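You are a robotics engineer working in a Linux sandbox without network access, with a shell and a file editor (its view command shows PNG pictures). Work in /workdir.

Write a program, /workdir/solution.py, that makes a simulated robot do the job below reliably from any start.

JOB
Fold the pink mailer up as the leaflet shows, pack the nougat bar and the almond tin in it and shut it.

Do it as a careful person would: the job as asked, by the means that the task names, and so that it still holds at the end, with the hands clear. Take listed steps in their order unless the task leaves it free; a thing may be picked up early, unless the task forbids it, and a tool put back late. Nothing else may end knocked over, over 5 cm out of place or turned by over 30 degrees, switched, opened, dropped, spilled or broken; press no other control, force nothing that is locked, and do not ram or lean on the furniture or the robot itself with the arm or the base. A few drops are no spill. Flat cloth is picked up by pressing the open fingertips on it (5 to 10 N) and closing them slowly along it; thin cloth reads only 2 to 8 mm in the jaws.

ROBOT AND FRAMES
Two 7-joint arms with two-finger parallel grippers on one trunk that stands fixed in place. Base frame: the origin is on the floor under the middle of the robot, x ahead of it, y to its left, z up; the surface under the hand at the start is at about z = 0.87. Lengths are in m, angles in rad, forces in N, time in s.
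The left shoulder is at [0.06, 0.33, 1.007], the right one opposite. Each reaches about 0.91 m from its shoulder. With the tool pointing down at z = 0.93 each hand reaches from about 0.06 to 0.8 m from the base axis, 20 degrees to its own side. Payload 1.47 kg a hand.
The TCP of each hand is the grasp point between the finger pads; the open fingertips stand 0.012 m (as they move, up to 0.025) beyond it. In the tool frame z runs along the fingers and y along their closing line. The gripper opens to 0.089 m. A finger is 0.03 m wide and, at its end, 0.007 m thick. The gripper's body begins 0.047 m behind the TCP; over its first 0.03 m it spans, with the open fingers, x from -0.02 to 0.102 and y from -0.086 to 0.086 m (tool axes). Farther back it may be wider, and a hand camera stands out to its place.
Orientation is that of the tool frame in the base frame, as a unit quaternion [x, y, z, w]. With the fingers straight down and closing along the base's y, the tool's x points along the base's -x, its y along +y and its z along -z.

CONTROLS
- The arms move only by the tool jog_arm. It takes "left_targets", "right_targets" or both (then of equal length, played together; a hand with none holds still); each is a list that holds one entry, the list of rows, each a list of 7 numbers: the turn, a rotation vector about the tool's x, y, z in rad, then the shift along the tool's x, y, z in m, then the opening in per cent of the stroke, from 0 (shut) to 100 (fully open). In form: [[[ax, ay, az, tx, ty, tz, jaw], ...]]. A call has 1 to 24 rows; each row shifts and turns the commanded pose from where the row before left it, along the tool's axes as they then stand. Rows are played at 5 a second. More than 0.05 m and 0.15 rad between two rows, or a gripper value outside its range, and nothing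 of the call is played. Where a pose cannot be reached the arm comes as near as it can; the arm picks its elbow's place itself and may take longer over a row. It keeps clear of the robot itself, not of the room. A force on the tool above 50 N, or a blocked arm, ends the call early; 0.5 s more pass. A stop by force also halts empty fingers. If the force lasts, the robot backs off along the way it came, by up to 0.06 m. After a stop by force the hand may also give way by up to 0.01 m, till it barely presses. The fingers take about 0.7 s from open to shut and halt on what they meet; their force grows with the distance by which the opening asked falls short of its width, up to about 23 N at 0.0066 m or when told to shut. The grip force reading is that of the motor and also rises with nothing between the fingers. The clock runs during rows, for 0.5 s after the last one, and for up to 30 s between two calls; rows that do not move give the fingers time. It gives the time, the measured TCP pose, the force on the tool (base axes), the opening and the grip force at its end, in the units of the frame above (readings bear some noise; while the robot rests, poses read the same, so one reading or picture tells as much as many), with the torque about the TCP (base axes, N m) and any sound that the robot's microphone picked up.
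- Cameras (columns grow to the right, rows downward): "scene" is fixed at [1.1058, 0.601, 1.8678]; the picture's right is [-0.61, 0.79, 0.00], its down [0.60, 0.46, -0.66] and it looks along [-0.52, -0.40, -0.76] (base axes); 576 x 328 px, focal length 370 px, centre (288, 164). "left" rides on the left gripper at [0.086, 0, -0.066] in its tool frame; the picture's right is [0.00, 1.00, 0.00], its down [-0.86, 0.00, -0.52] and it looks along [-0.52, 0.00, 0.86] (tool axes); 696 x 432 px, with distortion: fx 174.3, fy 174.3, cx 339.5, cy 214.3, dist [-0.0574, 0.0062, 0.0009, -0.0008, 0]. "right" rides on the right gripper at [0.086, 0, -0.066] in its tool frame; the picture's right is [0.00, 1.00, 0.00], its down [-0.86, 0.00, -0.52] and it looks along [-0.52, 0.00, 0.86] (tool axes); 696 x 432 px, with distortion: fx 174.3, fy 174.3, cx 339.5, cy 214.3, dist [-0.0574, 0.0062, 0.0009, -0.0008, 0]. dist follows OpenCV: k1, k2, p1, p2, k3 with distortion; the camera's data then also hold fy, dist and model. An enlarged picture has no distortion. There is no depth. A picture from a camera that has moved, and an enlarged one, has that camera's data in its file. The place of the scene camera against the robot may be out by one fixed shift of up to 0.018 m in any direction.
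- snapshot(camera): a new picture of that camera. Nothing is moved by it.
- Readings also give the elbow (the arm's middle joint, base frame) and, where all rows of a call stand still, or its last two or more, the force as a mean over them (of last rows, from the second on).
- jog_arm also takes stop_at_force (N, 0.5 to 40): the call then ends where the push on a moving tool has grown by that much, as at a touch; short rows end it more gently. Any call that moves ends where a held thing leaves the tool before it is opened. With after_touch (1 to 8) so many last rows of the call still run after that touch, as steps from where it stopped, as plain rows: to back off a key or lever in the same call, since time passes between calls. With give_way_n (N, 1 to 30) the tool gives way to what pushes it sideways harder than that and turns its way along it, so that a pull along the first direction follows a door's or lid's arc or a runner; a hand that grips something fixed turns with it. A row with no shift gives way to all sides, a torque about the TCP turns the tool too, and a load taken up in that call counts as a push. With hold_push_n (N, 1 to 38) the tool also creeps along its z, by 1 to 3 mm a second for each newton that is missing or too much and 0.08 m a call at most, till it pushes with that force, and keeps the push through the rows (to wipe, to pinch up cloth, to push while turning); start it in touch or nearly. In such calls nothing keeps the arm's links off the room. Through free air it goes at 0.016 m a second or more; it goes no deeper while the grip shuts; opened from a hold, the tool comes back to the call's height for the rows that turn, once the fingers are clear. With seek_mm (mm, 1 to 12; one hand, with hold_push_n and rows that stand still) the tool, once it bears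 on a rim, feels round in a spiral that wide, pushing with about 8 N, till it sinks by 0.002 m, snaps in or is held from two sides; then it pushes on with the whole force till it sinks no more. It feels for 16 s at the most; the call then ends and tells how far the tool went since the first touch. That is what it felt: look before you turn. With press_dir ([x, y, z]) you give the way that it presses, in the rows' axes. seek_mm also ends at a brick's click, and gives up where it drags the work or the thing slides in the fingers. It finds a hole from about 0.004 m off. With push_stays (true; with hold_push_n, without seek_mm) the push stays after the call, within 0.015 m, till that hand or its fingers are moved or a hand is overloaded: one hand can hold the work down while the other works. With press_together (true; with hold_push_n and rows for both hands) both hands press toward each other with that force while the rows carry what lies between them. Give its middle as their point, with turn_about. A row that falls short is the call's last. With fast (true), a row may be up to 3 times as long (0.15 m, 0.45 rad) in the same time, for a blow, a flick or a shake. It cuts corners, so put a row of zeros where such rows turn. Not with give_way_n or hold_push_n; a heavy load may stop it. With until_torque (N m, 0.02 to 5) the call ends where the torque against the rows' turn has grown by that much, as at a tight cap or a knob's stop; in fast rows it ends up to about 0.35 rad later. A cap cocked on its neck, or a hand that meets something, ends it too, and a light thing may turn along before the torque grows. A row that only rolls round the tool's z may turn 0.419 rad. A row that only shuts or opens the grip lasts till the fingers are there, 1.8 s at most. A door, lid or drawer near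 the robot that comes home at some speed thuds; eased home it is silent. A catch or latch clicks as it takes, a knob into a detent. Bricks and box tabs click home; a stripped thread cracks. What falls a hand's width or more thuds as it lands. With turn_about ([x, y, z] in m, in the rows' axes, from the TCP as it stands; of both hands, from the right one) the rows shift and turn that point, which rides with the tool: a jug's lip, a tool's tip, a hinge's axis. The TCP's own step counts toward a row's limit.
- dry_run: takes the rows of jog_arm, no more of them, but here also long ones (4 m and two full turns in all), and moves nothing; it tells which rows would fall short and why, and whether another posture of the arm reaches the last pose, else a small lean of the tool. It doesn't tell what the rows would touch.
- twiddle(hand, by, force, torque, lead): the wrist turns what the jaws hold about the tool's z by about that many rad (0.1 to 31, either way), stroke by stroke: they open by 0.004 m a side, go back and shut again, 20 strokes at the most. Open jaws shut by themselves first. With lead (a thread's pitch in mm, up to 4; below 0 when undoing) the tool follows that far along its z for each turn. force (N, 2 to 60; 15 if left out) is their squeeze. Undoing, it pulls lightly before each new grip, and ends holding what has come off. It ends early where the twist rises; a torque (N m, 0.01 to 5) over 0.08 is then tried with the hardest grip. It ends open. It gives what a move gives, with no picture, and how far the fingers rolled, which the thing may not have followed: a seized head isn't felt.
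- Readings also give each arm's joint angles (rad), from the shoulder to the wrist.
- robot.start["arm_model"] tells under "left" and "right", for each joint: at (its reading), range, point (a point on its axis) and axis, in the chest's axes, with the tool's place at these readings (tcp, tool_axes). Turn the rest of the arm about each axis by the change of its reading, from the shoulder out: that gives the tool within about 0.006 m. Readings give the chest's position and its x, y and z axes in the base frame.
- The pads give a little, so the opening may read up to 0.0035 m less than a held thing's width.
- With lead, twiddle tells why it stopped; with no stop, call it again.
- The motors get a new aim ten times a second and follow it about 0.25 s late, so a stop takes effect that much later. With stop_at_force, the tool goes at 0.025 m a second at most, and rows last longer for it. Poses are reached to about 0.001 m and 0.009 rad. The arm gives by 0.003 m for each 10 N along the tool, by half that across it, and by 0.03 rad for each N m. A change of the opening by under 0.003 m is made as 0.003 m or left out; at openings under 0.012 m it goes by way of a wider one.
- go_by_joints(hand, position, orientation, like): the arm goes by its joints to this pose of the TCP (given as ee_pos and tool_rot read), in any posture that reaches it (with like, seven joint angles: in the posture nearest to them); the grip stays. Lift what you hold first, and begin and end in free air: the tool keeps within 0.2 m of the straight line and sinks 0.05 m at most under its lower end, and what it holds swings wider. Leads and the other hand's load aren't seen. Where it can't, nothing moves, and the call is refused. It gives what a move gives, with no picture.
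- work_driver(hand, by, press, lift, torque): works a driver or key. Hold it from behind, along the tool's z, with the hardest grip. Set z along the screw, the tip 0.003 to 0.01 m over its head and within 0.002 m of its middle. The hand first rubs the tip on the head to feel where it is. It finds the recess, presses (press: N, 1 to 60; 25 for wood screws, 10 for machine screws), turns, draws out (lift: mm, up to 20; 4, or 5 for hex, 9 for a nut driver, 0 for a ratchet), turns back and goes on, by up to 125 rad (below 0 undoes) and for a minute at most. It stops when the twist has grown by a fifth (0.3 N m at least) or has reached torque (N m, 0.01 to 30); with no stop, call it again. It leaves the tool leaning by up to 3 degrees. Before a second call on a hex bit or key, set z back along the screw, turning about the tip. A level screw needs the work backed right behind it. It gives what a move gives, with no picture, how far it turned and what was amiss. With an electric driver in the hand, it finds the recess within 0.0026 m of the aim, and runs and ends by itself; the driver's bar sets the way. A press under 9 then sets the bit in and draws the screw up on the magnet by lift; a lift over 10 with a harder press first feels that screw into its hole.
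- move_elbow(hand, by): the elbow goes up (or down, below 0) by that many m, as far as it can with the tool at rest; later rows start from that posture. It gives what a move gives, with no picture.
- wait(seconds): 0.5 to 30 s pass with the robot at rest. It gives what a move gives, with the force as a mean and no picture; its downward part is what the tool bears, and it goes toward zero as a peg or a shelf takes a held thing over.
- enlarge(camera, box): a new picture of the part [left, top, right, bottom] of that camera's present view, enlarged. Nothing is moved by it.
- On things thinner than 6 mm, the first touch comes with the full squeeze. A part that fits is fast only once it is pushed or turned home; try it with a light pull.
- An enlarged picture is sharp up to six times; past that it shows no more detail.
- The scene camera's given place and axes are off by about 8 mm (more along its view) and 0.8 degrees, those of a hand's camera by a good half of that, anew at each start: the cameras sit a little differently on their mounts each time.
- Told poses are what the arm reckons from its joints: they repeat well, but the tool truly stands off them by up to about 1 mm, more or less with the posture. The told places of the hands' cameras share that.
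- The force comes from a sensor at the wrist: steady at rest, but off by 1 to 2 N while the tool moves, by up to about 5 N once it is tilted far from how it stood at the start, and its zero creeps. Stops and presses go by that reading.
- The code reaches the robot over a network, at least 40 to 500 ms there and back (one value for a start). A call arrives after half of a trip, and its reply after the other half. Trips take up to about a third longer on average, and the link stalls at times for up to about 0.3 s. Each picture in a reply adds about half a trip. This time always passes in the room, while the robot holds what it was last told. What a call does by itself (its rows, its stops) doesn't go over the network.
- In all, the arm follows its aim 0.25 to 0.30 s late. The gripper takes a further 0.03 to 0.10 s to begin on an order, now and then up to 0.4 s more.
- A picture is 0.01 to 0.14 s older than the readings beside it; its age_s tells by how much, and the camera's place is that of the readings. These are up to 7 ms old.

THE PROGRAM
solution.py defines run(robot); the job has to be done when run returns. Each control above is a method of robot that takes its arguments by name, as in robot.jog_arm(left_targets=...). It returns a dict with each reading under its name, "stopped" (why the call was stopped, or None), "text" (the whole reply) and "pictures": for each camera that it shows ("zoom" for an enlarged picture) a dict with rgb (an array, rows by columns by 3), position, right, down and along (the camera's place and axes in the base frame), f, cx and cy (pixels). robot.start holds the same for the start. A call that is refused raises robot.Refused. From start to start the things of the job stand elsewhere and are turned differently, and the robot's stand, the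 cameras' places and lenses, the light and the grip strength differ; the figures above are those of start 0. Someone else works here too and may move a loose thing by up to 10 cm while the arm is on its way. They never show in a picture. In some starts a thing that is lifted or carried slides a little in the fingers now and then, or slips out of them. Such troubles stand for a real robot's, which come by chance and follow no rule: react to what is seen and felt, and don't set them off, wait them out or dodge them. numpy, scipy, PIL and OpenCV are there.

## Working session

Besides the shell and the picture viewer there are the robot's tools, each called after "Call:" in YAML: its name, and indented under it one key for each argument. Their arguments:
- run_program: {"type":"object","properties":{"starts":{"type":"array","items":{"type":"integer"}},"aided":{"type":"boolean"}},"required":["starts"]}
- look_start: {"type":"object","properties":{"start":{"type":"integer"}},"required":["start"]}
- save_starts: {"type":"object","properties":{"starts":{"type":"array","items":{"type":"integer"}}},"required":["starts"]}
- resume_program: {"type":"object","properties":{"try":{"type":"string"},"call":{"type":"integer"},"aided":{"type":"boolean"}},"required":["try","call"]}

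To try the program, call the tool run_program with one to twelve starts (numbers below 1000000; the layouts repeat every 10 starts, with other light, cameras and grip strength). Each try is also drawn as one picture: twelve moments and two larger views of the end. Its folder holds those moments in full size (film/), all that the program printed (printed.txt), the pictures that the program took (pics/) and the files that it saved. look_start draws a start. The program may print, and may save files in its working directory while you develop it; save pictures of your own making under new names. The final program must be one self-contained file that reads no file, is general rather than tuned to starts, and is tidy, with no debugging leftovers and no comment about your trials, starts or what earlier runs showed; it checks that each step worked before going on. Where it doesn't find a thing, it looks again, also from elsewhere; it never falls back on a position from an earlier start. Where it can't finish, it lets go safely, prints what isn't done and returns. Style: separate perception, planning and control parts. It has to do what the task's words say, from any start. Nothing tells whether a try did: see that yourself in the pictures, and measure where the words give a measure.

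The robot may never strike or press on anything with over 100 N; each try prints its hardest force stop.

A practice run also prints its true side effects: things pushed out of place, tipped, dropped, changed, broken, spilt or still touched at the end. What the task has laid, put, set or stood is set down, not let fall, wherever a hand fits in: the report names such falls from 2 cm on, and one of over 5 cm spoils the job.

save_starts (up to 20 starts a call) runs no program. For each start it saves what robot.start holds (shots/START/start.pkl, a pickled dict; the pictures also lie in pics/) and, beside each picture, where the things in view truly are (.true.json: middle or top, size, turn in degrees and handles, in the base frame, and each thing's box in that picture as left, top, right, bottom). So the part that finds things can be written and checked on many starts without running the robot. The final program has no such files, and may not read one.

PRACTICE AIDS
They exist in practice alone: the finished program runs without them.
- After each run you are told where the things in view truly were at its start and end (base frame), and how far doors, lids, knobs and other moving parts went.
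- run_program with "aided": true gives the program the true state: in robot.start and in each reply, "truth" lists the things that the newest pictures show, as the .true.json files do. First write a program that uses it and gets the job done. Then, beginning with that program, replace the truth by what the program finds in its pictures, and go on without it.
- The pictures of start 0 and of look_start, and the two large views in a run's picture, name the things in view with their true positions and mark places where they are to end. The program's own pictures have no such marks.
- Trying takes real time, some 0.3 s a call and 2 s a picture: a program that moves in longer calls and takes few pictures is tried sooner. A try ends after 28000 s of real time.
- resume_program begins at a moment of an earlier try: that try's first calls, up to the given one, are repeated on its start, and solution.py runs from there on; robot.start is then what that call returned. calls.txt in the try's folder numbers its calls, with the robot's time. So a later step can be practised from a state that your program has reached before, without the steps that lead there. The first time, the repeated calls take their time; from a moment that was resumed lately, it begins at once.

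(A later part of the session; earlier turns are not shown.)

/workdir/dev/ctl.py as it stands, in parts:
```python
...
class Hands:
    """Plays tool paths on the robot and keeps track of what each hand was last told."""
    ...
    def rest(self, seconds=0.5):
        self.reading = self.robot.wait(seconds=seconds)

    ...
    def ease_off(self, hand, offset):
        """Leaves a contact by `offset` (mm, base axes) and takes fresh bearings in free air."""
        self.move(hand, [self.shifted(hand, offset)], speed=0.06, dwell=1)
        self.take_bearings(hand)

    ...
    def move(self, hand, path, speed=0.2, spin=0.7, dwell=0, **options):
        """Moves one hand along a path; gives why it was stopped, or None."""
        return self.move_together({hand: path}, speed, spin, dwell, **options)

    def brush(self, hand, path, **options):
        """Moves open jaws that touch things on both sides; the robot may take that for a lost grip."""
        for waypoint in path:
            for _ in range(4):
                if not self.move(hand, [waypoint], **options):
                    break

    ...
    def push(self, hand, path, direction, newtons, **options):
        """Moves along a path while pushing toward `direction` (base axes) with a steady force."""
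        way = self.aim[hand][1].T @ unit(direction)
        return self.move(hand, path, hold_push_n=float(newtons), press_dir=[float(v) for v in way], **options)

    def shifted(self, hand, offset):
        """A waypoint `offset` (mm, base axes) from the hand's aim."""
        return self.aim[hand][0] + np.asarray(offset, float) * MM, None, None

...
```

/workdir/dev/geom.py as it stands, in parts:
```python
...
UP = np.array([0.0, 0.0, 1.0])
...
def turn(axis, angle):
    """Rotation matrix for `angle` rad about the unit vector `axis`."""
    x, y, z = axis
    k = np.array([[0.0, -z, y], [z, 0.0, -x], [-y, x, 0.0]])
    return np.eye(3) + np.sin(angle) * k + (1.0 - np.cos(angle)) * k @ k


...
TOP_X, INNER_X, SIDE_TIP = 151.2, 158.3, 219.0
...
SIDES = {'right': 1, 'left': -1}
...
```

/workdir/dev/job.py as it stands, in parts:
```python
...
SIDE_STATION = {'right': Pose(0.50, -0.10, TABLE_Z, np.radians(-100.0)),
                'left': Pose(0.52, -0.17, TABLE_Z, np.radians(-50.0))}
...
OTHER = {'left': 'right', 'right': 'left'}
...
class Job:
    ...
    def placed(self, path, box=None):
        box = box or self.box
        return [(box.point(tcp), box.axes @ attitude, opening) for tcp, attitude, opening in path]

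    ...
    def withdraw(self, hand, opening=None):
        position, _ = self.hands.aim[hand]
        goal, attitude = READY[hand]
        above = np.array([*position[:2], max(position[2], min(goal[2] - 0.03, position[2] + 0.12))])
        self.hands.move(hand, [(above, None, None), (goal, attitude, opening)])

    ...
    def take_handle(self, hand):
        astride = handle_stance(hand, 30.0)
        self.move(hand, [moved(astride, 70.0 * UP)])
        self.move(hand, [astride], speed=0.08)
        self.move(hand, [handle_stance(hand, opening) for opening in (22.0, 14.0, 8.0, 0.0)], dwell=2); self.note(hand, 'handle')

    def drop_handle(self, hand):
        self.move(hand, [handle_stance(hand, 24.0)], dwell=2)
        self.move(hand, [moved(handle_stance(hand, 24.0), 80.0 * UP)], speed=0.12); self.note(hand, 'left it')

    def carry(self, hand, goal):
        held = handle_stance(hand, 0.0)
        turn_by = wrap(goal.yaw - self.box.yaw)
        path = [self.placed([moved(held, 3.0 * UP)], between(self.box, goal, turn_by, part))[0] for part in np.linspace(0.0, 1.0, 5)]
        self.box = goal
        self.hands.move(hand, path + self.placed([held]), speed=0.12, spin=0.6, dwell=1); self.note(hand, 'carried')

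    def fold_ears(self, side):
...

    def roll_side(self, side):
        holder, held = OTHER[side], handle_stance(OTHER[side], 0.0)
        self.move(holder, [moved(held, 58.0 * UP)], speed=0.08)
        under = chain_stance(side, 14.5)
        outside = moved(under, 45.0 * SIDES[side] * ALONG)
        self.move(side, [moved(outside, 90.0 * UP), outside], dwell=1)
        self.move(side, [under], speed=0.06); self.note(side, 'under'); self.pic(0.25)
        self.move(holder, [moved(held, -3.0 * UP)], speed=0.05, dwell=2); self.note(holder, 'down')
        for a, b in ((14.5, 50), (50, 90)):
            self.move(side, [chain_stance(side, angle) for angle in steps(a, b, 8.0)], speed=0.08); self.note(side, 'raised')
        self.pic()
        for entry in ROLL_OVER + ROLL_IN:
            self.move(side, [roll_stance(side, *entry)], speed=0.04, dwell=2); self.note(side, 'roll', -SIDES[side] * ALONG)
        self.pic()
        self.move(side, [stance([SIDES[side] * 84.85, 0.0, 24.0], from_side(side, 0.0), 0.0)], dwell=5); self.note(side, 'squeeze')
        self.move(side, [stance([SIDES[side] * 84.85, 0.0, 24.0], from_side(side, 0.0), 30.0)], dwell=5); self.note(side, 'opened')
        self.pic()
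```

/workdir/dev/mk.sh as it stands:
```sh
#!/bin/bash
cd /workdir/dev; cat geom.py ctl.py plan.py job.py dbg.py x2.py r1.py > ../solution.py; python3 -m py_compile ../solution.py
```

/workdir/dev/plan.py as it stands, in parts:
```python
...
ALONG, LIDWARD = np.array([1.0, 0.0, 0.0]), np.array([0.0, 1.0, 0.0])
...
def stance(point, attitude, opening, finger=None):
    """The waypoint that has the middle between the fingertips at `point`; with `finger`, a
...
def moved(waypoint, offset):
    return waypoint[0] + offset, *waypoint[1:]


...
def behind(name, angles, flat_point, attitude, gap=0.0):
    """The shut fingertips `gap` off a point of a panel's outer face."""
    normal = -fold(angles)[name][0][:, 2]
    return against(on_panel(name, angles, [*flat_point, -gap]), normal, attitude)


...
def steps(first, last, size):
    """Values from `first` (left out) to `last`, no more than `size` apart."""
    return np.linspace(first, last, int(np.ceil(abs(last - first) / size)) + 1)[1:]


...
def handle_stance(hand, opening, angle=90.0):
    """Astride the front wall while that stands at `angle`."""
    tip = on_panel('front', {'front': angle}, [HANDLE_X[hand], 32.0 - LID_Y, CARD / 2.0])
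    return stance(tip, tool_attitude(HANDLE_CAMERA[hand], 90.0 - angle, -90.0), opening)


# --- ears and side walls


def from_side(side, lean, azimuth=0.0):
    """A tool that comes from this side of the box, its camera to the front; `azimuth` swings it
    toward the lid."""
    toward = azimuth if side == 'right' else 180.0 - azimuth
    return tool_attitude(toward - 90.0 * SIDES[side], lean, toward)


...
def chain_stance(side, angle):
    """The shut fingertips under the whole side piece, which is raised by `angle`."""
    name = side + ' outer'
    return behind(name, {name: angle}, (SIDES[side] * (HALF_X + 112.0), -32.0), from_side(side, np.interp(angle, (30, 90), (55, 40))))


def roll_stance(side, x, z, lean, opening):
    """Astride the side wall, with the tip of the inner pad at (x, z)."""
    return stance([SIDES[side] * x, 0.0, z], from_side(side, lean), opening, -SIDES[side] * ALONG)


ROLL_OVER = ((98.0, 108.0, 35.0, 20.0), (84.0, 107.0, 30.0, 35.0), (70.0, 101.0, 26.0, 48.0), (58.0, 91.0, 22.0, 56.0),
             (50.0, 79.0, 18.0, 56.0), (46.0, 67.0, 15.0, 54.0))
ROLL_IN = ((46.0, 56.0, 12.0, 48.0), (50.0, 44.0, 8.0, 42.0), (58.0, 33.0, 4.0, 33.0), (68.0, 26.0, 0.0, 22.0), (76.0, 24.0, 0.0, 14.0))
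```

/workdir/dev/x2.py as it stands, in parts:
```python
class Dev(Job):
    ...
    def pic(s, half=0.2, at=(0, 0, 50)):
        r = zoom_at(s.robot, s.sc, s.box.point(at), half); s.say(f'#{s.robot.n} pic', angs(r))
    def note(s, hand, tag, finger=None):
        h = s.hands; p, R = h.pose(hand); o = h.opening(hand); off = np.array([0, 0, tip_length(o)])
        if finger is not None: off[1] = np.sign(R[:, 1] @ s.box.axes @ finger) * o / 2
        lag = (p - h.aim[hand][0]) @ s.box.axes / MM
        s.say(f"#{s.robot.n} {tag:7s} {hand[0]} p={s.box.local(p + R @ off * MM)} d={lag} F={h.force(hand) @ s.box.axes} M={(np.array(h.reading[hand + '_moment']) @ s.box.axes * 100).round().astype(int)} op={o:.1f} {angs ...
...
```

```bash
cd /workdir/dev
cat > r1.py <<'E'
START_NO = 5
def run(robot):
    e = Dev(robot); h = e.hands; h.jaw.update(left=0, right=0); e.box = SIDE_STATION['right']
    h.aim['left'] = e.placed([handle_stance('left', 0.0)])[0][:2]
    side='right'
    def at(a): return behind('right wing', {'back': a, 'lid': -33}, (116, 185), from_side(side, 55, 15))
    o = moved(at(60), 60*ALONG)
    e.move(side, [moved(o, -90*LIDWARD), o, at(60)], speed=0.1); e.note(side, 'behind')
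    for a, hold in ((92, 0), (102, 0), (102, 6), (115, 6)):
        e.move(side, [at(x) for x in steps(60, a, 8)], speed=0.08, dwell=2)
        if hold: h.rest(hold)
        e.note(side, f'to{a}')
        e.move(side, [at(x) for x in steps(a, 60, 8)], speed=0.05, dwell=2); e.note(side, 'off')
        h.rest(10); e.note(side, '10s')
    e.move('left', [moved(handle_stance('left', 0.0), 58*UP)], speed=0.08); h.rest(1); e.note('left', 'lift')
    e.move('left', [handle_stance('left', 0.0)], speed=0.08); h.rest(1); e.note('left', 'down')
    e.move('left', [handle_stance('left', 30.0)], dwell=3); h.rest(1); e.note('left', 'open')
E
./mk.sh
```

```text
(no output)
```

Call:
resume_program:
  try: "021_start5"
  call: 96
  aided: true

```text
start 5: the program ran to its end; ended at 334 s after 21 calls; force stops 0; side effects: none; picture: runs/024_start5/film.png
truly, at the start (base frame, m): pink mailer middle [0.554, 0.05, 0.871], turned 154.0 degrees; nougat bar middle [0.573, -0.273, 0.879], turned -9.0 degrees; pink mailer inside top [0.552, 0.047, 0.873], turned 154.0 degrees; almond tin middle [0.632, 0.357, 0.88], turned 90.0 degrees; mailer leaflet middle [0.422, 0.569, 1.003], turned 81.0 degrees; pink mailer right lid wing middle [0.387, -0.063, 0.871], turned to 0.0 degrees (shut 90.0, open 0.0); pink mailer lid middle [0.478, -0.107, 0.871], turned to 0.0 degrees (shut 90.0, open 0.0); pink mailer tuck flap middle [0.442, -0.181, 0.871], turned to 0.0 degrees (shut 90.0, open 0.0); pink mailer right back ear middle [0.417, 0.02, 0.871], turned to 0.0 degrees (shut 90.0, open 0.0); pink mailer back wall middle [0.515, -0.029, 0.871], turned to -0.0 degrees (shut 90.0, open 0.0); pink mailer left lid wing middle [0.568, -0.151, 0.871], turned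 to 0.0 degrees (shut 90.0, open 0.0); pink mailer right outer wall middle [0.446, 0.103, 0.871], turned to 0.0 degrees (shut 90.0, open 0.0); pink mailer right wall top middle [0.415, 0.118, 0.871], turned to -0.0 degrees (shut 90.0, open 0.0); pink mailer right inner wall middle [0.384, 0.133, 0.871], turned to -0.0 degrees (shut 90.0, open 0.0); pink mailer left back ear middle [0.615, -0.076, 0.871], turned to 0.0 degrees (shut 90.0, open 0.0); pink mailer right front ear middle [0.493, 0.176, 0.871], turned to 0.0 degrees (shut 90.0, open 0.0)
truly, at the end (base frame, m): pink mailer middle [0.501, -0.101, 0.871], turned -100.0 degrees; nougat bar middle [0.64, -0.539, 0.879], turned -20.0 degrees; almond tin middle [0.632, 0.357, 0.88], turned 90.0 degrees; pink mailer front wall middle [0.443, -0.091, 0.903], turned to 86.8 degrees (shut 90.0, open 0.0); pink mailer left front ear middle [0.457, 0.018, 0.901], turned to -11.8 degrees (shut 90.0, open 0.0); pink mailer right lid wing middle [0.564, -0.214, 0.986], turned to 1.4 degrees (shut 90.0, open 0.0); pink mailer left outer wall middle [0.521, 0.017, 0.872], turned to 0.6 degrees (shut 90.0, open 0.0); pink mailer left wall top middle [0.527, 0.051, 0.872], turned to -0.0 degrees (shut 90.0, open 0.0); pink mailer back wall middle [0.559, -0.111, 0.903], turned to 85.5 degrees (shut 90.0, open 0.0); pink mailer right front ear middle [0.454, -0.177, 0.903], turned to 95.3 degrees (shut 90.0, open 0.0); pink mailer left back ear middle [0.589, -0.008, 0.901], turned to -28.0 degrees (shut 90.0, open 0.0); pink mailer right back ear middle [0.519, -0.191, 0.904], turned to 89.3 degrees (shut 90.0, open 0.0); pink mailer left inner wall middle [0.533, 0.085, 0.872], turned to 0.0 degrees (shut 90.0, open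 0.0); pink mailer lid middle [0.582, -0.115, 0.985], turned to -17.8 degrees (shut 90.0, open 0.0); pink mailer left lid wing middle [0.599, -0.017, 0.985], turned to 0.2 degrees (shut 90.0, open 0.0); pink mailer right outer wall middle [0.48, -0.219, 0.872], turned to 0.2 degrees (shut 90.0, open 0.0)
truly, parts that move: pink mailer right lid wing turns from 90 (shut) to 0 (open) degrees: 0 at the start, 0 to 10.3 on the way, 1.4 at the end; pink mailer lid turns from 90 (shut) to 0 (open) degrees: 0 at the start, -33.1 to 0 on the way, -17.8 at the end; pink mailer tuck flap turns from 90 (shut) to 0 (open) degrees: 0 at the start, 0 to 16.7 on the way, 16.7 at the end; pink mailer right back ear turns from 90 (shut) to 0 (open) degrees: 0 at the start, -35.9 to 151.7 on the way, 89.3 at the end; pink mailer back wall turns from 90 (shut) to 0 (open) degrees: -0 at the start, -0 to 92.4 on the way, 85.5 at the end; pink mailer left lid wing turns from 90 (shut) to 0 (open) degrees: 0 at the start, 0 to 0.2 on the way, 0.2 at the end; pink mailer right outer wall turns from 90 (shut) to 0 (open) degrees: 0 at the start, 0 to 0.2 on the way, 0.2 at the end; pink mailer right wall top turns from 90 (shut) to 0 (open) degrees: -0 at the start, -0 to 0.2 on the way, 0.2 at the end
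```

```bash
cd /workdir; d=$(ls -d runs/*|tail -1); cat $d/log.txt | cut -c1-200
```

```text
#1 behind  r p=[115.3 155.9  68.8] d=[-0.6  0.9  0. ] F=[ 0.2 -0.3 -0.2] M=[ 3  2 -4] op=0.0 back=80 front=90 LBE=-33 LFE=-12 lid=-33 RBE=89 RFE=95 tuck=17 box=[0.501, -0.101, 0.872],-100,0
#2 to92    r p=[115.1 104.  110.9] d=[-0.8  0.3 -0.3] F=[-0.2 -0.1 -0.4] M=[0 1 0] op=0.0 back=92 front=90 LBE=-33 LFE=-12 lid=-33 RBE=89 RFE=95 RW=1 tuck=17 box=[0.501, -0.101, 0.872],-100,0
#3 off     r p=[115.  155.1  68.6] d=[-0.9  0.  -0.2] F=[-0.1  0.1 -0.3] M=[ 0  2 -1] op=0.0 back=89 front=90 LBE=-33 LFE=-12 lid=-33 RBE=89 RFE=95 RW=1 tuck=17 box=[0.501, -0.101, 0.872],-100,0
#4 10s     r p=[115.1 155.1  68.5] d=[-0.8  0.  -0.3] F=[-0.2 -0.1 -0.2] M=[0 1 0] op=0.0 back=89 front=90 LBE=-33 LFE=-12 lid=-33 RBE=89 RFE=95 RW=1 tuck=17 box=[0.501, -0.101, 0.872],-100,0
#5 to102   r p=[115.7  84.8 117.1] d=[-0.2  0.3 -0.5] F=[ 0.1  0.3 -0.6] M=[ 2  2 -1] op=0.0 back=92 front=92 LBE=-33 LFE=-12 lid=-26 RBE=89 RFE=95 RW=4 tuck=17 box=[0.5, -0.101, 0.874],-100,3
#6 off     r p=[114.9 154.6  69.2] d=[-1.1 -0.4  0.4] F=[-0.3 -0.1 -0.1] M=[ 2 -2 -2] op=0.0 back=89 front=90 LBE=-33 LFE=-12 lid=-31 RBE=89 RFE=95 RW=2 tuck=17 box=[0.501, -0.101, 0.872],-100,0
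#7 10s     r p=[115.  154.6  69.2] d=[-1.  -0.5  0.4] F=[-0.2 -0.2 -0. ] M=[ 4 -2 -4] op=0.0 back=89 front=90 LBE=-33 LFE=-12 lid=-31 RBE=89 RFE=95 RW=1 tuck=17 box=[0.501, -0.101, 0.871],-100,0
#9 to102   r p=[115.9  84.7 117.4] d=[-0.   0.3 -0.2] F=[-0.3  0.4 -0.2] M=[ 1 -1 -2] op=0.0 back=92 front=92 LBE=-33 LFE=-12 lid=-26 RBE=89 RFE=95 RW=4 tuck=17 box=[0.5, -0.101, 0.874],-100,3
#10 off     r p=[115.9 154.4  69. ] d=[-0.  -0.6  0.2] F=[-0.2 -0.2 -0.1] M=[ 3 -2 -4] op=0.0 back=89 front=90 LBE=-33 LFE=-12 lid=-31 RBE=89 RFE=95 RW=1 tuck=17 box=[0.501, -0.101, 0.872],-100,0
#11 10s     r p=[115.9 154.3  69.1] d=[ 0.  -0.7  0.3] F=[-0.2 -0.3  0. ] M=[ 5 -3 -5] op=0.0 back=89 front=90 LBE=-33 LFE=-12 lid=-31 RBE=89 RFE=95 RW=1 tuck=17 box=[0.501, -0.101, 0.872],-100,0
#13 to115   r p=[115.9  57.1 121.3] d=[-0.  -0.3  0.4] F=[-0.3  1.  -0.6] M=[ 9 -5 -9] op=0.0 back=92 front=92 LBE=-33 LFE=-12 lid=-4 RBE=89 RFE=95 RW=10 box=[0.5, -0.101, 0.875],-101,3
#14 off     r p=[115.6 154.4  69. ] d=[-0.3 -0.7  0.2] F=[-0.3 -0.5  0. ] M=[ 5  0 -6] op=0.0 back=92 front=90 LBE=-33 LFE=-12 lid=-16 RBE=89 RFE=95 RW=2 box=[0.501, -0.101, 0.872],-100,0
#15 10s     r p=[115.7 154.4  69.1] d=[-0.2 -0.7  0.3] F=[-0.1 -0.5  0. ] M=[ 5 -2 -5] op=0.0 back=91 front=90 LBE=-33 LFE=-12 lid=-16 RBE=89 RFE=95 RW=1 box=[0.501, -0.101, 0.872],-100,0
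#17 lift    l p=[-52.1 -56.2  89.3] d=[-0.1  0.2 -0.5] F=[-0.  -0.7 -0.5] M=[ 6  0 -2] op=2.8 back=86 front=64 LBE=-32 LFE=-12 lid=-18 RBE=89 RFE=95 RW=1 tuck=17 box=[0.495, -0.099, 0.905],-100,25
#19 down    l p=[-51.3 -56.   31.6] d=[ 0.7  0.4 -0.2] F=[-0.4 -0.2  0.7] M=[14  0  0] op=2.8 back=86 front=90 LBE=-28 LFE=-12 lid=-18 RBE=89 RFE=95 RW=1 box=[0.501, -0.101, 0.872],-100,0
#21 open    l p=[-51.3 -56.   31.4] d=[ 0.5  0.5 -0.6] F=[-0.2 -0.7 -0.2] M=[11 -6 -1] op=30.0 back=86 front=87 LBE=-28 LFE=-12 lid=-18 RBE=89 RFE=95 RW=1 box=[0.501, -0.101, 0.871],-100,0
```

```bash
cd /workdir/dev
python3 - <<'E'
s=open('plan.py').read()
s=s.replace('''# --- ears and side walls
''','''def tilted(waypoint, side, angle):
    """A waypoint that rides with the blank as this side is raised about the far side's edge."""
    pivot, rot = -SIDES[side] * SIDE_TIP * ALONG, turn(-SIDES[side] * LIDWARD, np.radians(angle))
    return pivot + rot @ (waypoint[0] - pivot), rot @ waypoint[1], waypoint[2]


# --- ears and side walls
''')
s+='''

def nudge_stance(side, lean_of_lid):
    """Behind a lid wing, as if the lid stood on an upright back wall and leant back by so much."""
    return behind(side + ' wing', {'back': 90.0, 'lid': -lean_of_lid}, (SIDES[side] * 116.0, 185.0), from_side(side, 55.0, 15.0))


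def astride_roll(side, height, opening):
    return stance([SIDES[side] * ROLL_X, 0.0, height], from_side(side, 0.0), opening)


def roll_top_stance(side):
    return stance([SIDES[side] * (ROLL_X - 1.0), 0.0, RIM], from_side(side, 0.0), 0.0)
'''
s=s.replace("ROLL_OVER = (","ROLL_X, RIM = 84.85, 65.5\nROLL_OVER = (")
s=s.replace("(68.0, 26.0, 0.0, 22.0), (76.0, 24.0, 0.0, 14.0))","(68.0, 26.0, 0.0, 22.0))")
open('plan.py','w').write(s)
s=open('job.py').read()
a=s.index('    def roll_side')
s=s[:a]+'''    def hand_over(self, taker):
        self.take_handle(taker)
        self.drop_handle(OTHER[taker])
        self.withdraw(OTHER[taker], 0.0)

    def right_back_wall(self, side):
        start = nudge_stance(side, 75.0)
        outside = moved(start, 60.0 * SIDES[side] * ALONG)
        self.move(side, [moved(outside, -90.0 * LIDWARD + 20.0 * UP), outside, start], speed=0.12)
        self.move(side, [nudge_stance(side, lean) for lean in steps(75.0, 14.0, 10.0)], speed=0.08, dwell=6); self.note(side, 'nudged')
        self.move(side, [nudge_stance(side, lean) for lean in steps(14.0, 50.0, 10.0)], speed=0.06)
        self.hands.move(side, [self.hands.shifted(side, self.box.axes @ [70.0 * SIDES[side], 0.0, 0.0])]); self.note(side, 'off')

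    def roll_side(self, side):
        holder, held = OTHER[side], handle_stance(OTHER[side], 0.0)
        self.move(holder, [tilted(held, side, 7.5)], speed=0.06)
        under = chain_stance(side, 14.5)
        outside = moved(under, 45.0 * SIDES[side] * ALONG)
        self.move(side, [moved(outside, 90.0 * UP), outside], dwell=1)
        self.move(side, [under], speed=0.06); self.note(side, 'under'); self.pic(0.25)
        self.move(holder, [moved(held, -3.0 * UP)], speed=0.05, dwell=2); self.note(holder, 'down')
        self.move(side, [chain_stance(side, angle) for angle in steps(14.5, 90.0, 8.0)], speed=0.08); self.note(side, 'raised')
        self.move(side, [roll_stance(side, *entry) for entry in ROLL_OVER], speed=0.04, dwell=4); self.note(side, 'over')
        self.hands.brush(side, self.placed([roll_stance(side, *entry) for entry in ROLL_IN]), speed=0.03, dwell=2); self.note(side, 'in')
        self.hands.brush(side, self.placed([astride_roll(side, 22.0, 15.0)]), speed=0.03, dwell=1)
        self.move(side, [astride_roll(side, 22.0, 0.0)], dwell=4); self.note(side, 'squeeze')
        self.hands.push(side, [(None, None, None)], -UP, 30.0, dwell=8); self.note(side, 'dragged')
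        self.hands.move(side, [(None, None, 30.0)], dwell=4); self.note(side, 'opened')
        self.hands.ease_off(side, 20.0 * UP)
        top = roll_top_stance(side)
        self.move(side, [astride_roll(side, 85.0, 30.0), moved(top, 20.0 * UP)], speed=0.1, dwell=3)
        self.move(side, [moved(top, 4.0 * UP)], speed=0.05); self.note(side, 'above')
        self.hands.push(side, [(None, None, None)], -UP, 28.0, dwell=14); self.note(side, 'pressed')
        self.hands.ease_off(side, 40.0 * UP)
        self.move(holder, [held], dwell=1); self.note(side, 'locked')
'''
open('job.py','w').write(s)
E
cat > r1.py <<'E'
START_NO = 5
def run(robot):
    e = Dev(robot); h = e.hands; h.jaw.update(left=0, right=0); e.box = SIDE_STATION['right']
    h.aim['left'] = e.placed([handle_stance('left', 0.0)])[0][:2]
    e.hand_over('right'); e.carry('right', SIDE_STATION['left'])
    e.fold_ears('left'); e.right_back_wall('left'); e.roll_side('left'); e.pic()
    e.hand_over('left'); e.carry('left', SIDE_STATION['right']); e.roll_side('right'); e.withdraw('right'); e.pic()
E
./mk.sh
```

```text
(no output)
```

Call:
resume_program:
  try: "021_start5"
  call: 96
  aided: true

```text
start 5: the program ran to its end; ended at 415 s after 76 calls; force stops 2, the hardest at 56 N; side effects: none; picture: runs/025_start5/film.png
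truly, at the start (base frame, m): pink mailer middle [0.554, 0.05, 0.871], turned 154.0 degrees; nougat bar middle [0.573, -0.273, 0.879], turned -9.0 degrees; pink mailer inside top [0.552, 0.047, 0.873], turned 154.0 degrees; almond tin middle [0.632, 0.357, 0.88], turned 90.0 degrees; mailer leaflet middle [0.422, 0.569, 1.003], turned 81.0 degrees; pink mailer right lid wing middle [0.387, -0.063, 0.871], turned to 0.0 degrees (shut 90.0, open 0.0); pink mailer lid middle [0.478, -0.107, 0.871], turned to 0.0 degrees (shut 90.0, open 0.0); pink mailer tuck flap middle [0.442, -0.181, 0.871], turned to 0.0 degrees (shut 90.0, open 0.0); pink mailer right back ear middle [0.417, 0.02, 0.871], turned to 0.0 degrees (shut 90.0, open 0.0); pink mailer back wall middle [0.515, -0.029, 0.871], turned to -0.0 degrees (shut 90.0, open 0.0); pink mailer left lid wing middle [0.568, -0.151, 0.871], turned to 0.0 degrees (shut 90.0, open 0.0); pink mailer right outer wall middle [0.446, 0.103, 0.871], turned to 0.0 degrees (shut 90.0, open 0.0); pink mailer right wall top middle [0.415, 0.118, 0.871], turned to -0.0 degrees (shut 90.0, open 0.0); pink mailer right inner wall middle [0.384, 0.133, 0.871], turned to -0.0 degrees (shut 90.0, open 0.0); pink mailer left back ear middle [0.615, -0.076, 0.871], turned to 0.0 degrees (shut 90.0, open 0.0); pink mailer right front ear middle [0.493, 0.176, 0.871], turned to 0.0 degrees (shut 90.0, open 0.0)
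truly, at the end (base frame, m): pink mailer middle [0.51, -0.157, 0.872], turned -41.0 degrees; nougat bar middle [0.64, -0.539, 0.879], turned -20.0 degrees; pink mailer inside top [0.513, -0.154, 0.873], turned -41.0 degrees; almond tin middle [0.634, 0.356, 0.88], turned 89.0 degrees; pink mailer left outer wall middle [0.42, -0.078, 0.871], turned to -0.0 degrees (shut 90.0, open 0.0); pink mailer left back ear middle [0.478, -0.032, 0.9], turned to -30.0 degrees (shut 90.0, open 0.0); pink mailer left wall top middle [0.394, -0.055, 0.872], turned to 1.0 degrees (shut 90.0, open 0.0); pink mailer left front ear middle [0.386, -0.131, 0.901], turned to 2.3 degrees (shut 90.0, open 0.0); pink mailer left lid wing middle [0.503, -0.013, 0.974], turned to 1.2 degrees (shut 90.0, open 0.0); pink mailer left inner wall middle [0.368, -0.032, 0.873], turned to 1.1 degrees (shut 90.0, open 0.0); pink mailer back wall middle [0.55, -0.111, 0.903], turned to 82.0 degrees (shut 90.0, open 0.0); pink mailer front wall middle [0.468, -0.205, 0.902], turned to 77.0 degrees (shut 90.0, open 0.0); pink mailer lid middle [0.578, -0.079, 0.973], turned to -35.9 degrees (shut 90.0, open 0.0); pink mailer right back ear middle [0.598, -0.186, 0.905], turned to 89.0 degrees (shut 90.0, open 0.0); pink mailer right front ear middle [0.546, -0.241, 0.906], turned to 95.0 degrees (shut 90.0, open 0.0); pink mailer tuck flap middle [0.612, -0.041, 1.038], turned to 16.7 degrees (shut 90.0, open 0.0)
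truly, parts that move: pink mailer right lid wing turns from 90 (shut) to 0 (open) degrees: 0 at the start, 0 to 0.3 on the way, 0.3 at the end; pink mailer lid turns from 90 (shut) to 0 (open) degrees: 0 at the start, -35.9 to 0 on the way, -35.9 at the end; pink mailer tuck flap turns from 90 (shut) to 0 (open) degrees: 0 at the start, 0 to 16.7 on the way, 16.7 at the end; pink mailer right back ear turns from 90 (shut) to 0 (open) degrees: 0 at the start, 0 to 89.3 on the way, 89 at the end; pink mailer back wall turns from 90 (shut) to 0 (open) degrees: -0 at the start, -0 to 92.4 on the way, 82 at the end; pink mailer left lid wing turns from 90 (shut) to 0 (open) degrees: 0 at the start, 0 to 1.3 on the way, 1.2 at the end; pink mailer right outer wall turns from 90 (shut) to 0 (open) degrees: 0 at the start, 0 to 3.7 on the way, -0 at the end; pink mailer right wall top turns from 90 (shut) to 0 (open) degrees: -0 at the start, -0 to 1.3 on the way, 0.8 at the end
```

```bash
cd /workdir; d=$(ls -d runs/*|tail -1); cat $d/log.txt | sed 's/ M=\[[^]]*\]//; s/; the commanded pose is now the measured one//' | cut -c1-220; ls $d/pics/*zoom.png
```

```text
#3 handle  r p=[ 48.1 -53.7  51.1] d=[-2.2  2.7 19.2] F=[ 1.2 -6.5 34.8] op=3.2 back=80 front=90 LBE=-33 LFE=-12 RBE=89 RFE=95 box=[0.502, -0.098, 0.872],-99,0
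  !! #5 jog_arm stops so far: 1, the hardest at 56 N | stopped in row 4 (right hand): the force on the tool passed its limit at 56 N (the readings are from after the stop) (hand on the other arm)
#5 left it l p=[-75.2 -72.5  31.9] d=[0. 0. 0.] F=[-0.3 -1.  -1.4] op=24.0 back=79 front=87 LBE=-33 LFE=-12 RBE=89 RFE=95 RO=2 box=[0.5, -0.084, 0.877],-97,3
  !! #6 jog_arm stops so far: 2, the hardest at 56 N | stopped in row 4 (right hand): the force on the tool passed its limit at 56 N (the readings are from after the stop) (hand on the other arm)
  !! #7 jog_arm stops so far: 2, the hardest at 56 N
#7 carried r p=[ 40.3 -27.7  72.2] d=[-9.7 25.8 40.1] F=[-0.3 -0.3 -0.4] op=2.8 back=79 front=73 LBE=-32 LFE=2 RBE=89 RFE=95 RO=1 RT=1 box=[0.532, -0.14, 0.884],-45,11
  !! #8 jog_arm stops so far: 2, the hardest at 56 N
  !! #9 jog_arm the left forearm leant on something, up to 6 N | stops so far: 2, the hardest at 56 N
  !! #10 jog_arm left hand out of reach, approached as far as the arm can: row 14 (row 14: joint 1, 7 at its end (1 is at the shoulder); short by 0.008 m and 0.07 rad) | stops so far: 2, the hardest at 56 N
#10 ear     l p=[-94.6  13.8  34.5] d=[-48.1 -15.5  -3.6] F=[-1.4  1.2  0.5] op=0.0 back=88 front=73 LBE=-39 LFE=2 LW=1 RBE=89 RFE=95 RT=1 box=[0.532, -0.141, 0.883],-45,11
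  !! #11 wait stops so far: 2, the hardest at 56 N
  !! #12 jog_arm stops so far: 2, the hardest at 56 N
#12 off     l p=[-140.2    7.    26.6] d=[-38.9 -16.  -14.1] F=[ 5.3 -2.7 17. ] op=0.0 back=84 front=83 LBE=-38 LFE=2 LI=7 LO=-14 LT=4 LW=1 RBE=89 RFE=95 RT=1 box=[0.533, -0.138, 0.892],-45,0
  !! #13 jog_arm stops so far: 2, the hardest at 56 N
  !! #14 jog_arm left hand out of reach, approached as far as the arm can: row 3 (row 3: joint 1, 6 at its end (1 is at the shoulder); short by 0.018 m and 0.035 rad) | stops so far: 2, the hardest at 56 N
  !! #15 jog_arm stops so far: 2, the hardest at 56 N
#15 ear     l p=[-142.6   28.8   75.2] d=[-93.3  57.2  41.2] F=[-1.1  1.1  0.2] op=0.0 back=83 front=72 LBE=-34 LFE=2 LI=-1 LO=-1 LT=-1 LW=1 RBE=89 RFE=95 RT=1 box=[0.533, -0.14, 0.884],-45,10
  !! #16 wait stops so far: 2, the hardest at 56 N
  !! #17 jog_arm stops so far: 2, the hardest at 56 N
#17 off     l p=[-193.2   41.4   63.9] d=[-90.3  65.5  28.4] F=[-1.5  1.9  0.1] op=0.0 back=83 front=72 LBE=-32 LFE=2 LI=-1 LO=-1 LT=-1 LW=1 RBE=89 RFE=95 RT=1 box=[0.533, -0.14, 0.884],-45,10
  !! #18 jog_arm stops so far: 2, the hardest at 56 N
  !! #19 jog_arm stops so far: 2, the hardest at 56 N
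  !! #20 jog_arm stops so far: 2, the hardest at 56 N
#20 nudged  l p=[-207.6  153.   156.1] d=[-93.3  65.2  28.4] F=[-1.4  2.3  0.4] op=0.0 back=83 front=72 LBE=-31 LFE=2 LW=1 lid=-36 RBE=89 RFE=95 RT=1 box=[0.533, -0.14, 0.883],-45,11
  !! #21 jog_arm stops so far: 2, the hardest at 56 N
  !! #22 jog_arm stops so far: 2, the hardest at 56 N
#22 off     l p=[-264.6  191.9  112.2] d=[-80.4  75.7  15.7] F=[-1.7  2.7  0.4] op=0.0 back=83 front=72 LFE=2 LO=-1 LW=1 lid=-36 RBE=89 RFE=95 RT=1 box=[0.533, -0.14, 0.883],-45,11
  !! #23 jog_arm stops so far: 2, the hardest at 56 N
  !! #24 jog_arm left hand out of reach, approached as far as the arm can: row 5 (row 5: the arm would meet the robot's body; short by 0.022 m and 0.035 rad) | stops so far: 2, the hardest at 56 N
  !! #25 jog_arm stops so far: 2, the hardest at 56 N
#25 under   l p=[-291.6   61.6  114.7] d=[-92.8  97.1  97. ] F=[-1.5  2.4  0.4] op=0.0 back=82 front=67 LFE=2 LI=-1 LT=-1 lid=-36 RBE=89 RFE=95 RI=1 RO=3 RT=1 box=[0.528, -0.142, 0.906],-44,18
#26 pic back=82 front=67 LFE=2 LI=-1 LT=-1 lid=-36 RBE=89 RFE=95 RI=1 RO=3 RT=1 box=[0.528, -0.142, 0.906],-44,18
  !! #27 jog_arm stops so far: 2, the hardest at 56 N
#27 down    r p=[ 40.8 -27.6  69.1] d=[-9.4 25.8 40. ] F=[-0.3 -0.3  0.1] op=2.8 back=82 front=74 LFE=2 LI=-1 LT=-1 lid=-36 RBE=89 RFE=95 RI=1 RO=1 RT=1 box=[0.534, -0.14, 0.882],-45,9
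  !! #28 jog_arm stops so far: 2, the hardest at 56 N
#28 raised  l p=[-211.4   41.2  235.2] d=[-119.9   75.8  118. ] F=[-1.5  1.8  0.3] op=0.0 back=82 front=74 LFE=2 LO=-1 LW=1 lid=-36 RBE=89 RFE=95 RI=1 RO=1 RT=1 box=[0.534, -0.14, 0.882],-45,9
  !! #29 jog_arm stops so far: 2, the hardest at 56 N
#29 over    l p=[-172.    69.2  189.8] d=[-104.4   70.   128.2] F=[-1.2  0.9  0.2] op=53.2 back=82 front=74 LBE=-30 LFE=2 LW=1 lid=-36 RBE=89 RFE=95 RI=1 RO=1 RT=1 box=[0.534, -0.14, 0.882],-45,9
  !! #30 jog_arm stops so far: 2, the hardest at 56 N
  !! #31 jog_arm stops so far: 2, the hardest at 56 N
  !! #32 jog_arm stops so far: 2, the hardest at 56 N
  !! #33 jog_arm stops so far: 2, the hardest at 56 N
#33 in      l p=[-171.4   70.9  154.8] d=[-97.9  70.8 128.2] F=[-0.8  0.2 -0.1] op=21.6 back=82 front=74 LBE=-30 LFE=2 LI=-1 LT=-1 LW=1 RBE=89 RFE=95 RI=1 RO=1 RT=1 box=[0.533, -0.14, 0.882],-45,9
  !! #34 jog_arm stops so far: 2, the hardest at 56 N
  !! #35 jog_arm stops so far: 2, the hardest at 56 N
#35 squeeze l p=[-176.1   71.9  149.6] d=[-96.5  71.8 127. ] F=[-0.8  0.1 -0. ] op=0.0 back=82 front=74 LBE=-30 LFE=2 LI=-1 LT=-1 LW=1 RBE=89 RFE=95 RI=1 RO=1 RT=1 box=[0.533, -0.14, 0.882],-45,9
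  !! #36 jog_arm stops so far: 2, the hardest at 56 N
#36 dragged l p=[-164.4   72.    96.9] d=[0. 0. 0.] F=[-0.3  0.2 -0.2] op=0.0 back=82 front=74 LBE=-30 LFE=2 LI=-1 LO=-1 LT=-1 LW=1 RBE=89 RFE=95 RO=1 RT=1 box=[0.533, -0.14, 0.882],-45,9
  !! #37 jog_arm stops so far: 2, the hardest at 56 N
#37 opened  l p=[-164.4   72.4   96.5] d=[-0.1  0.3  0. ] F=[-0.7  0.2 -0. ] op=30.0 back=82 front=74 LBE=-30 LFE=2 LI=-1 LO=-1 LT=-1 LW=1 RBE=89 RFE=95 RO=1 RT=1 box=[0.533, -0.14, 0.882],-45,9
  !! #38 jog_arm stops so far: 2, the hardest at 56 N
  !! #39 jog_arm stops so far: 2, the hardest at 56 N
  !! #40 jog_arm stops so far: 2, the hardest at 56 N
#40 above   l p=[-84.    0.8  68.5] d=[-0.2  0.7 -1. ] F=[-0.4 -0.5 -0.1] op=0.0 back=82 front=74 LBE=-29 LFE=2 LI=-1 LO=-1 LT=-1 LW=1 RBE=89 RFE=95 RO=1 RT=1 box=[0.533, -0.14, 0.882],-45,9
  !! #41 jog_arm stops so far: 2, the hardest at 56 N
#41 pressed l p=[-79.9   1.8   6.4] d=[0. 0. 0.] F=[-0.9 -0.6  7.3] op=0.0 back=86 front=83 LBE=-30 LFE=2 LO=3 LT=2 LW=1 RBE=89 RFE=95 RT=1 box=[0.537, -0.142, 0.882],-46,5
  !! #42 jog_arm stops so far: 2, the hardest at 56 N
  !! #43 jog_arm stops so far: 2, the hardest at 56 N
#43 locked  l p=[-83.1   1.9  28.9] d=[ 0.1 -0.2 -0.1] F=[-0.5 -0.3 -0.3] op=0.0 back=86 front=79 LBE=-30 LFE=2 LI=1 LO=3 LT=1 LW=1 RBE=89 RFE=95 RT=1 box=[0.539, -0.143, 0.885],-46,6
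#44 pic back=86 front=79 LBE=-30 LFE=2 LI=1 LO=3 LT=1 LW=1 RBE=89 RFE=95 RT=1 box=[0.539, -0.143, 0.885],-46,6
  !! #45 jog_arm left hand out of reach, approached as far as the arm can: row 6 (row 6: the arm would meet the other arm; short by 0.008 m and 0.14 rad) | stops so far: 2, the hardest at 56 N
  !! #46 jog_arm stops so far: 2, the hardest at 56 N
  !! #47 jog_arm stops so far: 3, the hardest at 56 N | stopped in row 6 (left hand): the arm was blocked
#47 handle  l p=[-55.6 -21.   26. ] d=[0. 0. 0.] F=[ 9.3  2.3 39.3] op=0.0 back=84 front=88 LBE=-30 LFE=2 LI=1 LO=3 LT=1 lid=-36 RBE=89 RFE=95 RT=1 box=[0.53, -0.145, 0.876],-45,3
  !! #48 jog_arm stops so far: 3, the hardest at 56 N
  !! #49 jog_arm stops so far: 3, the hardest at 56 N
#49 left it r p=[ 43.  -37.7 145.8] d=[-6.9 16.  33.5] F=[-0.4 -0.5  0.1] op=24.0 back=83 front=87 LBE=-30 LFE=2 LI=1 LT=1 LW=1 lid=-36 RBE=89 RFE=95 box=[0.529, -0.144, 0.871],-44,0
  !! #50 jog_arm stops so far: 3, the hardest at 56 N
  !! #51 jog_arm left hand out of reach, approached as far as the arm can: row 15 (row 15: joint 7 at its end (1 is at the shoulder); short by 0.01 m and 0.07 rad) | stops so far: 3, the hardest at 56 N
#51 carried l p=[-11.5 -58.2  34.4] d=[40.4 -1.7  2.4] F=[-0.3 -0.4 -0.4] op=0.0 back=82 front=77 LBE=-30 LFE=2 LI=1 LT=1 LW=1 lid=-36 RBE=89 RFE=95 tuck=17 box=[0.51, -0.157, 0.871],-41,0
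  !! #52 jog_arm stops so far: 3, the hardest at 56 N
  !! #53 jog_arm stops so far: 3, the hardest at 56 N
  !! #54 jog_arm stops so far: 3, the hardest at 56 N
  !! #55 jog_arm stops so far: 3, the hardest at 56 N
#55 under   r p=[172.1 -20.1  37.3] d=[-27.3  13.6  21.3] F=[ 0.1 -0.6  0.2] op=0.0 back=82 front=77 LBE=-30 LFE=2 LI=1 LT=1 LW=1 lid=-36 RBE=89 RFE=95 box=[0.51, -0.157, 0.871],-41,0
#56 pic back=82 front=77 LBE=-30 LFE=2 LI=1 LT=1 LW=1 lid=-36 RBE=89 RFE=95 box=[0.51, -0.157, 0.871],-41,0
  !! #57 jog_arm stops so far: 3, the hardest at 56 N
#57 down    l p=[-11.9 -58.   31.9] d=[40.  -1.6  2.9] F=[-0.2 -0.4 -0.5] op=0.0 back=82 front=77 LBE=-30 LFE=2 LI=1 LT=1 LW=1 lid=-36 RBE=89 RFE=95 box=[0.51, -0.157, 0.871],-41,0
  !! #58 jog_arm stops so far: 3, the hardest at 56 N
#58 raised  r p=[ 81.9 -30.4 152.1] d=[-10.7   2.9  36.4] F=[ 0.2 -0.4  0.2] op=0.0 back=82 front=77 LBE=-30 LFE=2 LI=1 LT=1 LW=1 lid=-36 RBE=89 RFE=95 tuck=17 box=[0.51, -0.157, 0.871],-41,0
  !! #59 jog_arm stops so far: 3, the hardest at 56 N
#59 over    r p=[ 48.9   0.  102.9] d=[-20.1   0.4  42. ] F=[ 0.1 -0.4  0.5] op=53.2 back=82 front=77 LBE=-30 LFE=2 LI=1 LT=1 LW=1 lid=-36 RBE=89 RFE=95 box=[0.51, -0.157, 0.871],-41,0
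  !! #60 jog_arm stops so far: 3, the hardest at 56 N
  !! #61 jog_arm stops so far: 3, the hardest at 56 N
  !! #62 jog_arm stops so far: 3, the hardest at 56 N
  !! #63 jog_arm stops so far: 3, the hardest at 56 N
#63 in      r p=[54.5  4.4 80.6] d=[-19.9   4.4  54.1] F=[10.3  0.7 22.2] op=22.4 back=82 front=77 LBE=-30 LFE=2 LI=1 LT=1 LW=1 lid=-36 RBE=89 RFE=95 box=[0.51, -0.157, 0.871],-41,0
  !! #64 jog_arm stops so far: 3, the hardest at 56 N
  !! #65 jog_arm stops so far: 3, the hardest at 56 N
#65 squeeze r p=[57.9  4.9 76.7] d=[-22.8   5.   54.3] F=[ 6.6 -0.2 23.8] op=0.0 back=82 front=77 LBE=-30 LFE=2 LI=1 LT=1 LW=1 lid=-36 RBE=89 RFE=95 box=[0.51, -0.157, 0.871],-41,0
  !! #66 jog_arm stops so far: 3, the hardest at 56 N
#66 dragged r p=[56.8  5.3 66.3] d=[0. 0. 0.] F=[ 7.7  0.3 24. ] op=0.0 back=82 front=77 LBE=-30 LFE=2 LI=1 LT=1 LW=1 lid=-36 RBE=89 RFE=95 box=[0.51, -0.157, 0.872],-41,0
  !! #67 jog_arm stops so far: 3, the hardest at 56 N
#67 opened  r p=[56.6  5.1 65.5] d=[-0.  -0.3 -0.4] F=[ 8.1  0.5 23.8] op=30.0 back=82 front=77 LBE=-30 LFE=2 LI=1 LT=1 LW=1 lid=-36 RBE=89 RFE=95 box=[0.51, -0.157, 0.871],-41,0
  !! #68 jog_arm stops so far: 3, the hardest at 56 N
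  !! #69 jog_arm right hand out of reach, approached as far as the arm can: row 1 (row 1: the arm would meet the other arm; short by 0.005 m and 0.035 rad) | stops so far: 3, the hardest at 56 N
  !! #70 jog_arm stops so far: 3, the hardest at 56 N
#70 above   r p=[62.   3.8 70.3] d=[-18.8   3.8   0.6] F=[ 7.5  0.9 23.5] op=0.0 back=82 front=77 LBE=-30 LFE=2 LI=1 LT=1 LW=1 lid=-36 RBE=89 RFE=95 box=[0.51, -0.157, 0.872],-41,0
  !! #71 jog_arm stops so far: 3, the hardest at 56 N
#71 pressed r p=[61.7  4.7 66.2] d=[0. 0. 0.] F=[ 8.   0.4 26.2] op=0.0 back=82 front=77 LBE=-30 LFE=2 LI=1 LT=1 LW=1 lid=-36 RBE=89 RFE=95 box=[0.51, -0.157, 0.871],-41,0
  !! #72 jog_arm stops so far: 3, the hardest at 56 N
  !! #73 jog_arm stops so far: 3, the hardest at 56 N
#73 locked  r p=[61.1  1.8 96.6] d=[0.3 0.6 0.7] F=[7.9 1.6 9.1] op=0.0 back=82 front=77 LBE=-30 LFE=2 LI=1 LT=1 LW=1 lid=-36 RBE=89 RFE=95 box=[0.51, -0.157, 0.872],-41,0
  !! #74 jog_arm right hand out of reach, approached as far as the arm can: row 8 (row 8: joint 7 at its end (1 is at the shoulder); short by 0.012 m and 0.122 rad) | stops so far: 3, the hardest at 56 N
  !! #75 jog_arm right hand out of reach, approached as far as the arm can: row 1 (row 1: joint 7 at its end (1 is at the shoulder); short by 0.013 m and 0.122 rad) | stops so far: 3, the hardest at 56 N
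#76 pic back=82 front=77 LBE=-30 LFE=2 LI=1 LT=1 LW=1 lid=-36 RBE=89 RFE=95 tuck=17 box=[0.51, -0.157, 0.872],-41,0
runs/025_start5/pics/160_zoom.png
runs/025_start5/pics/180_zoom.png
runs/025_start5/pics/194_zoom.png
runs/025_start5/pics/215_zoom.png
```

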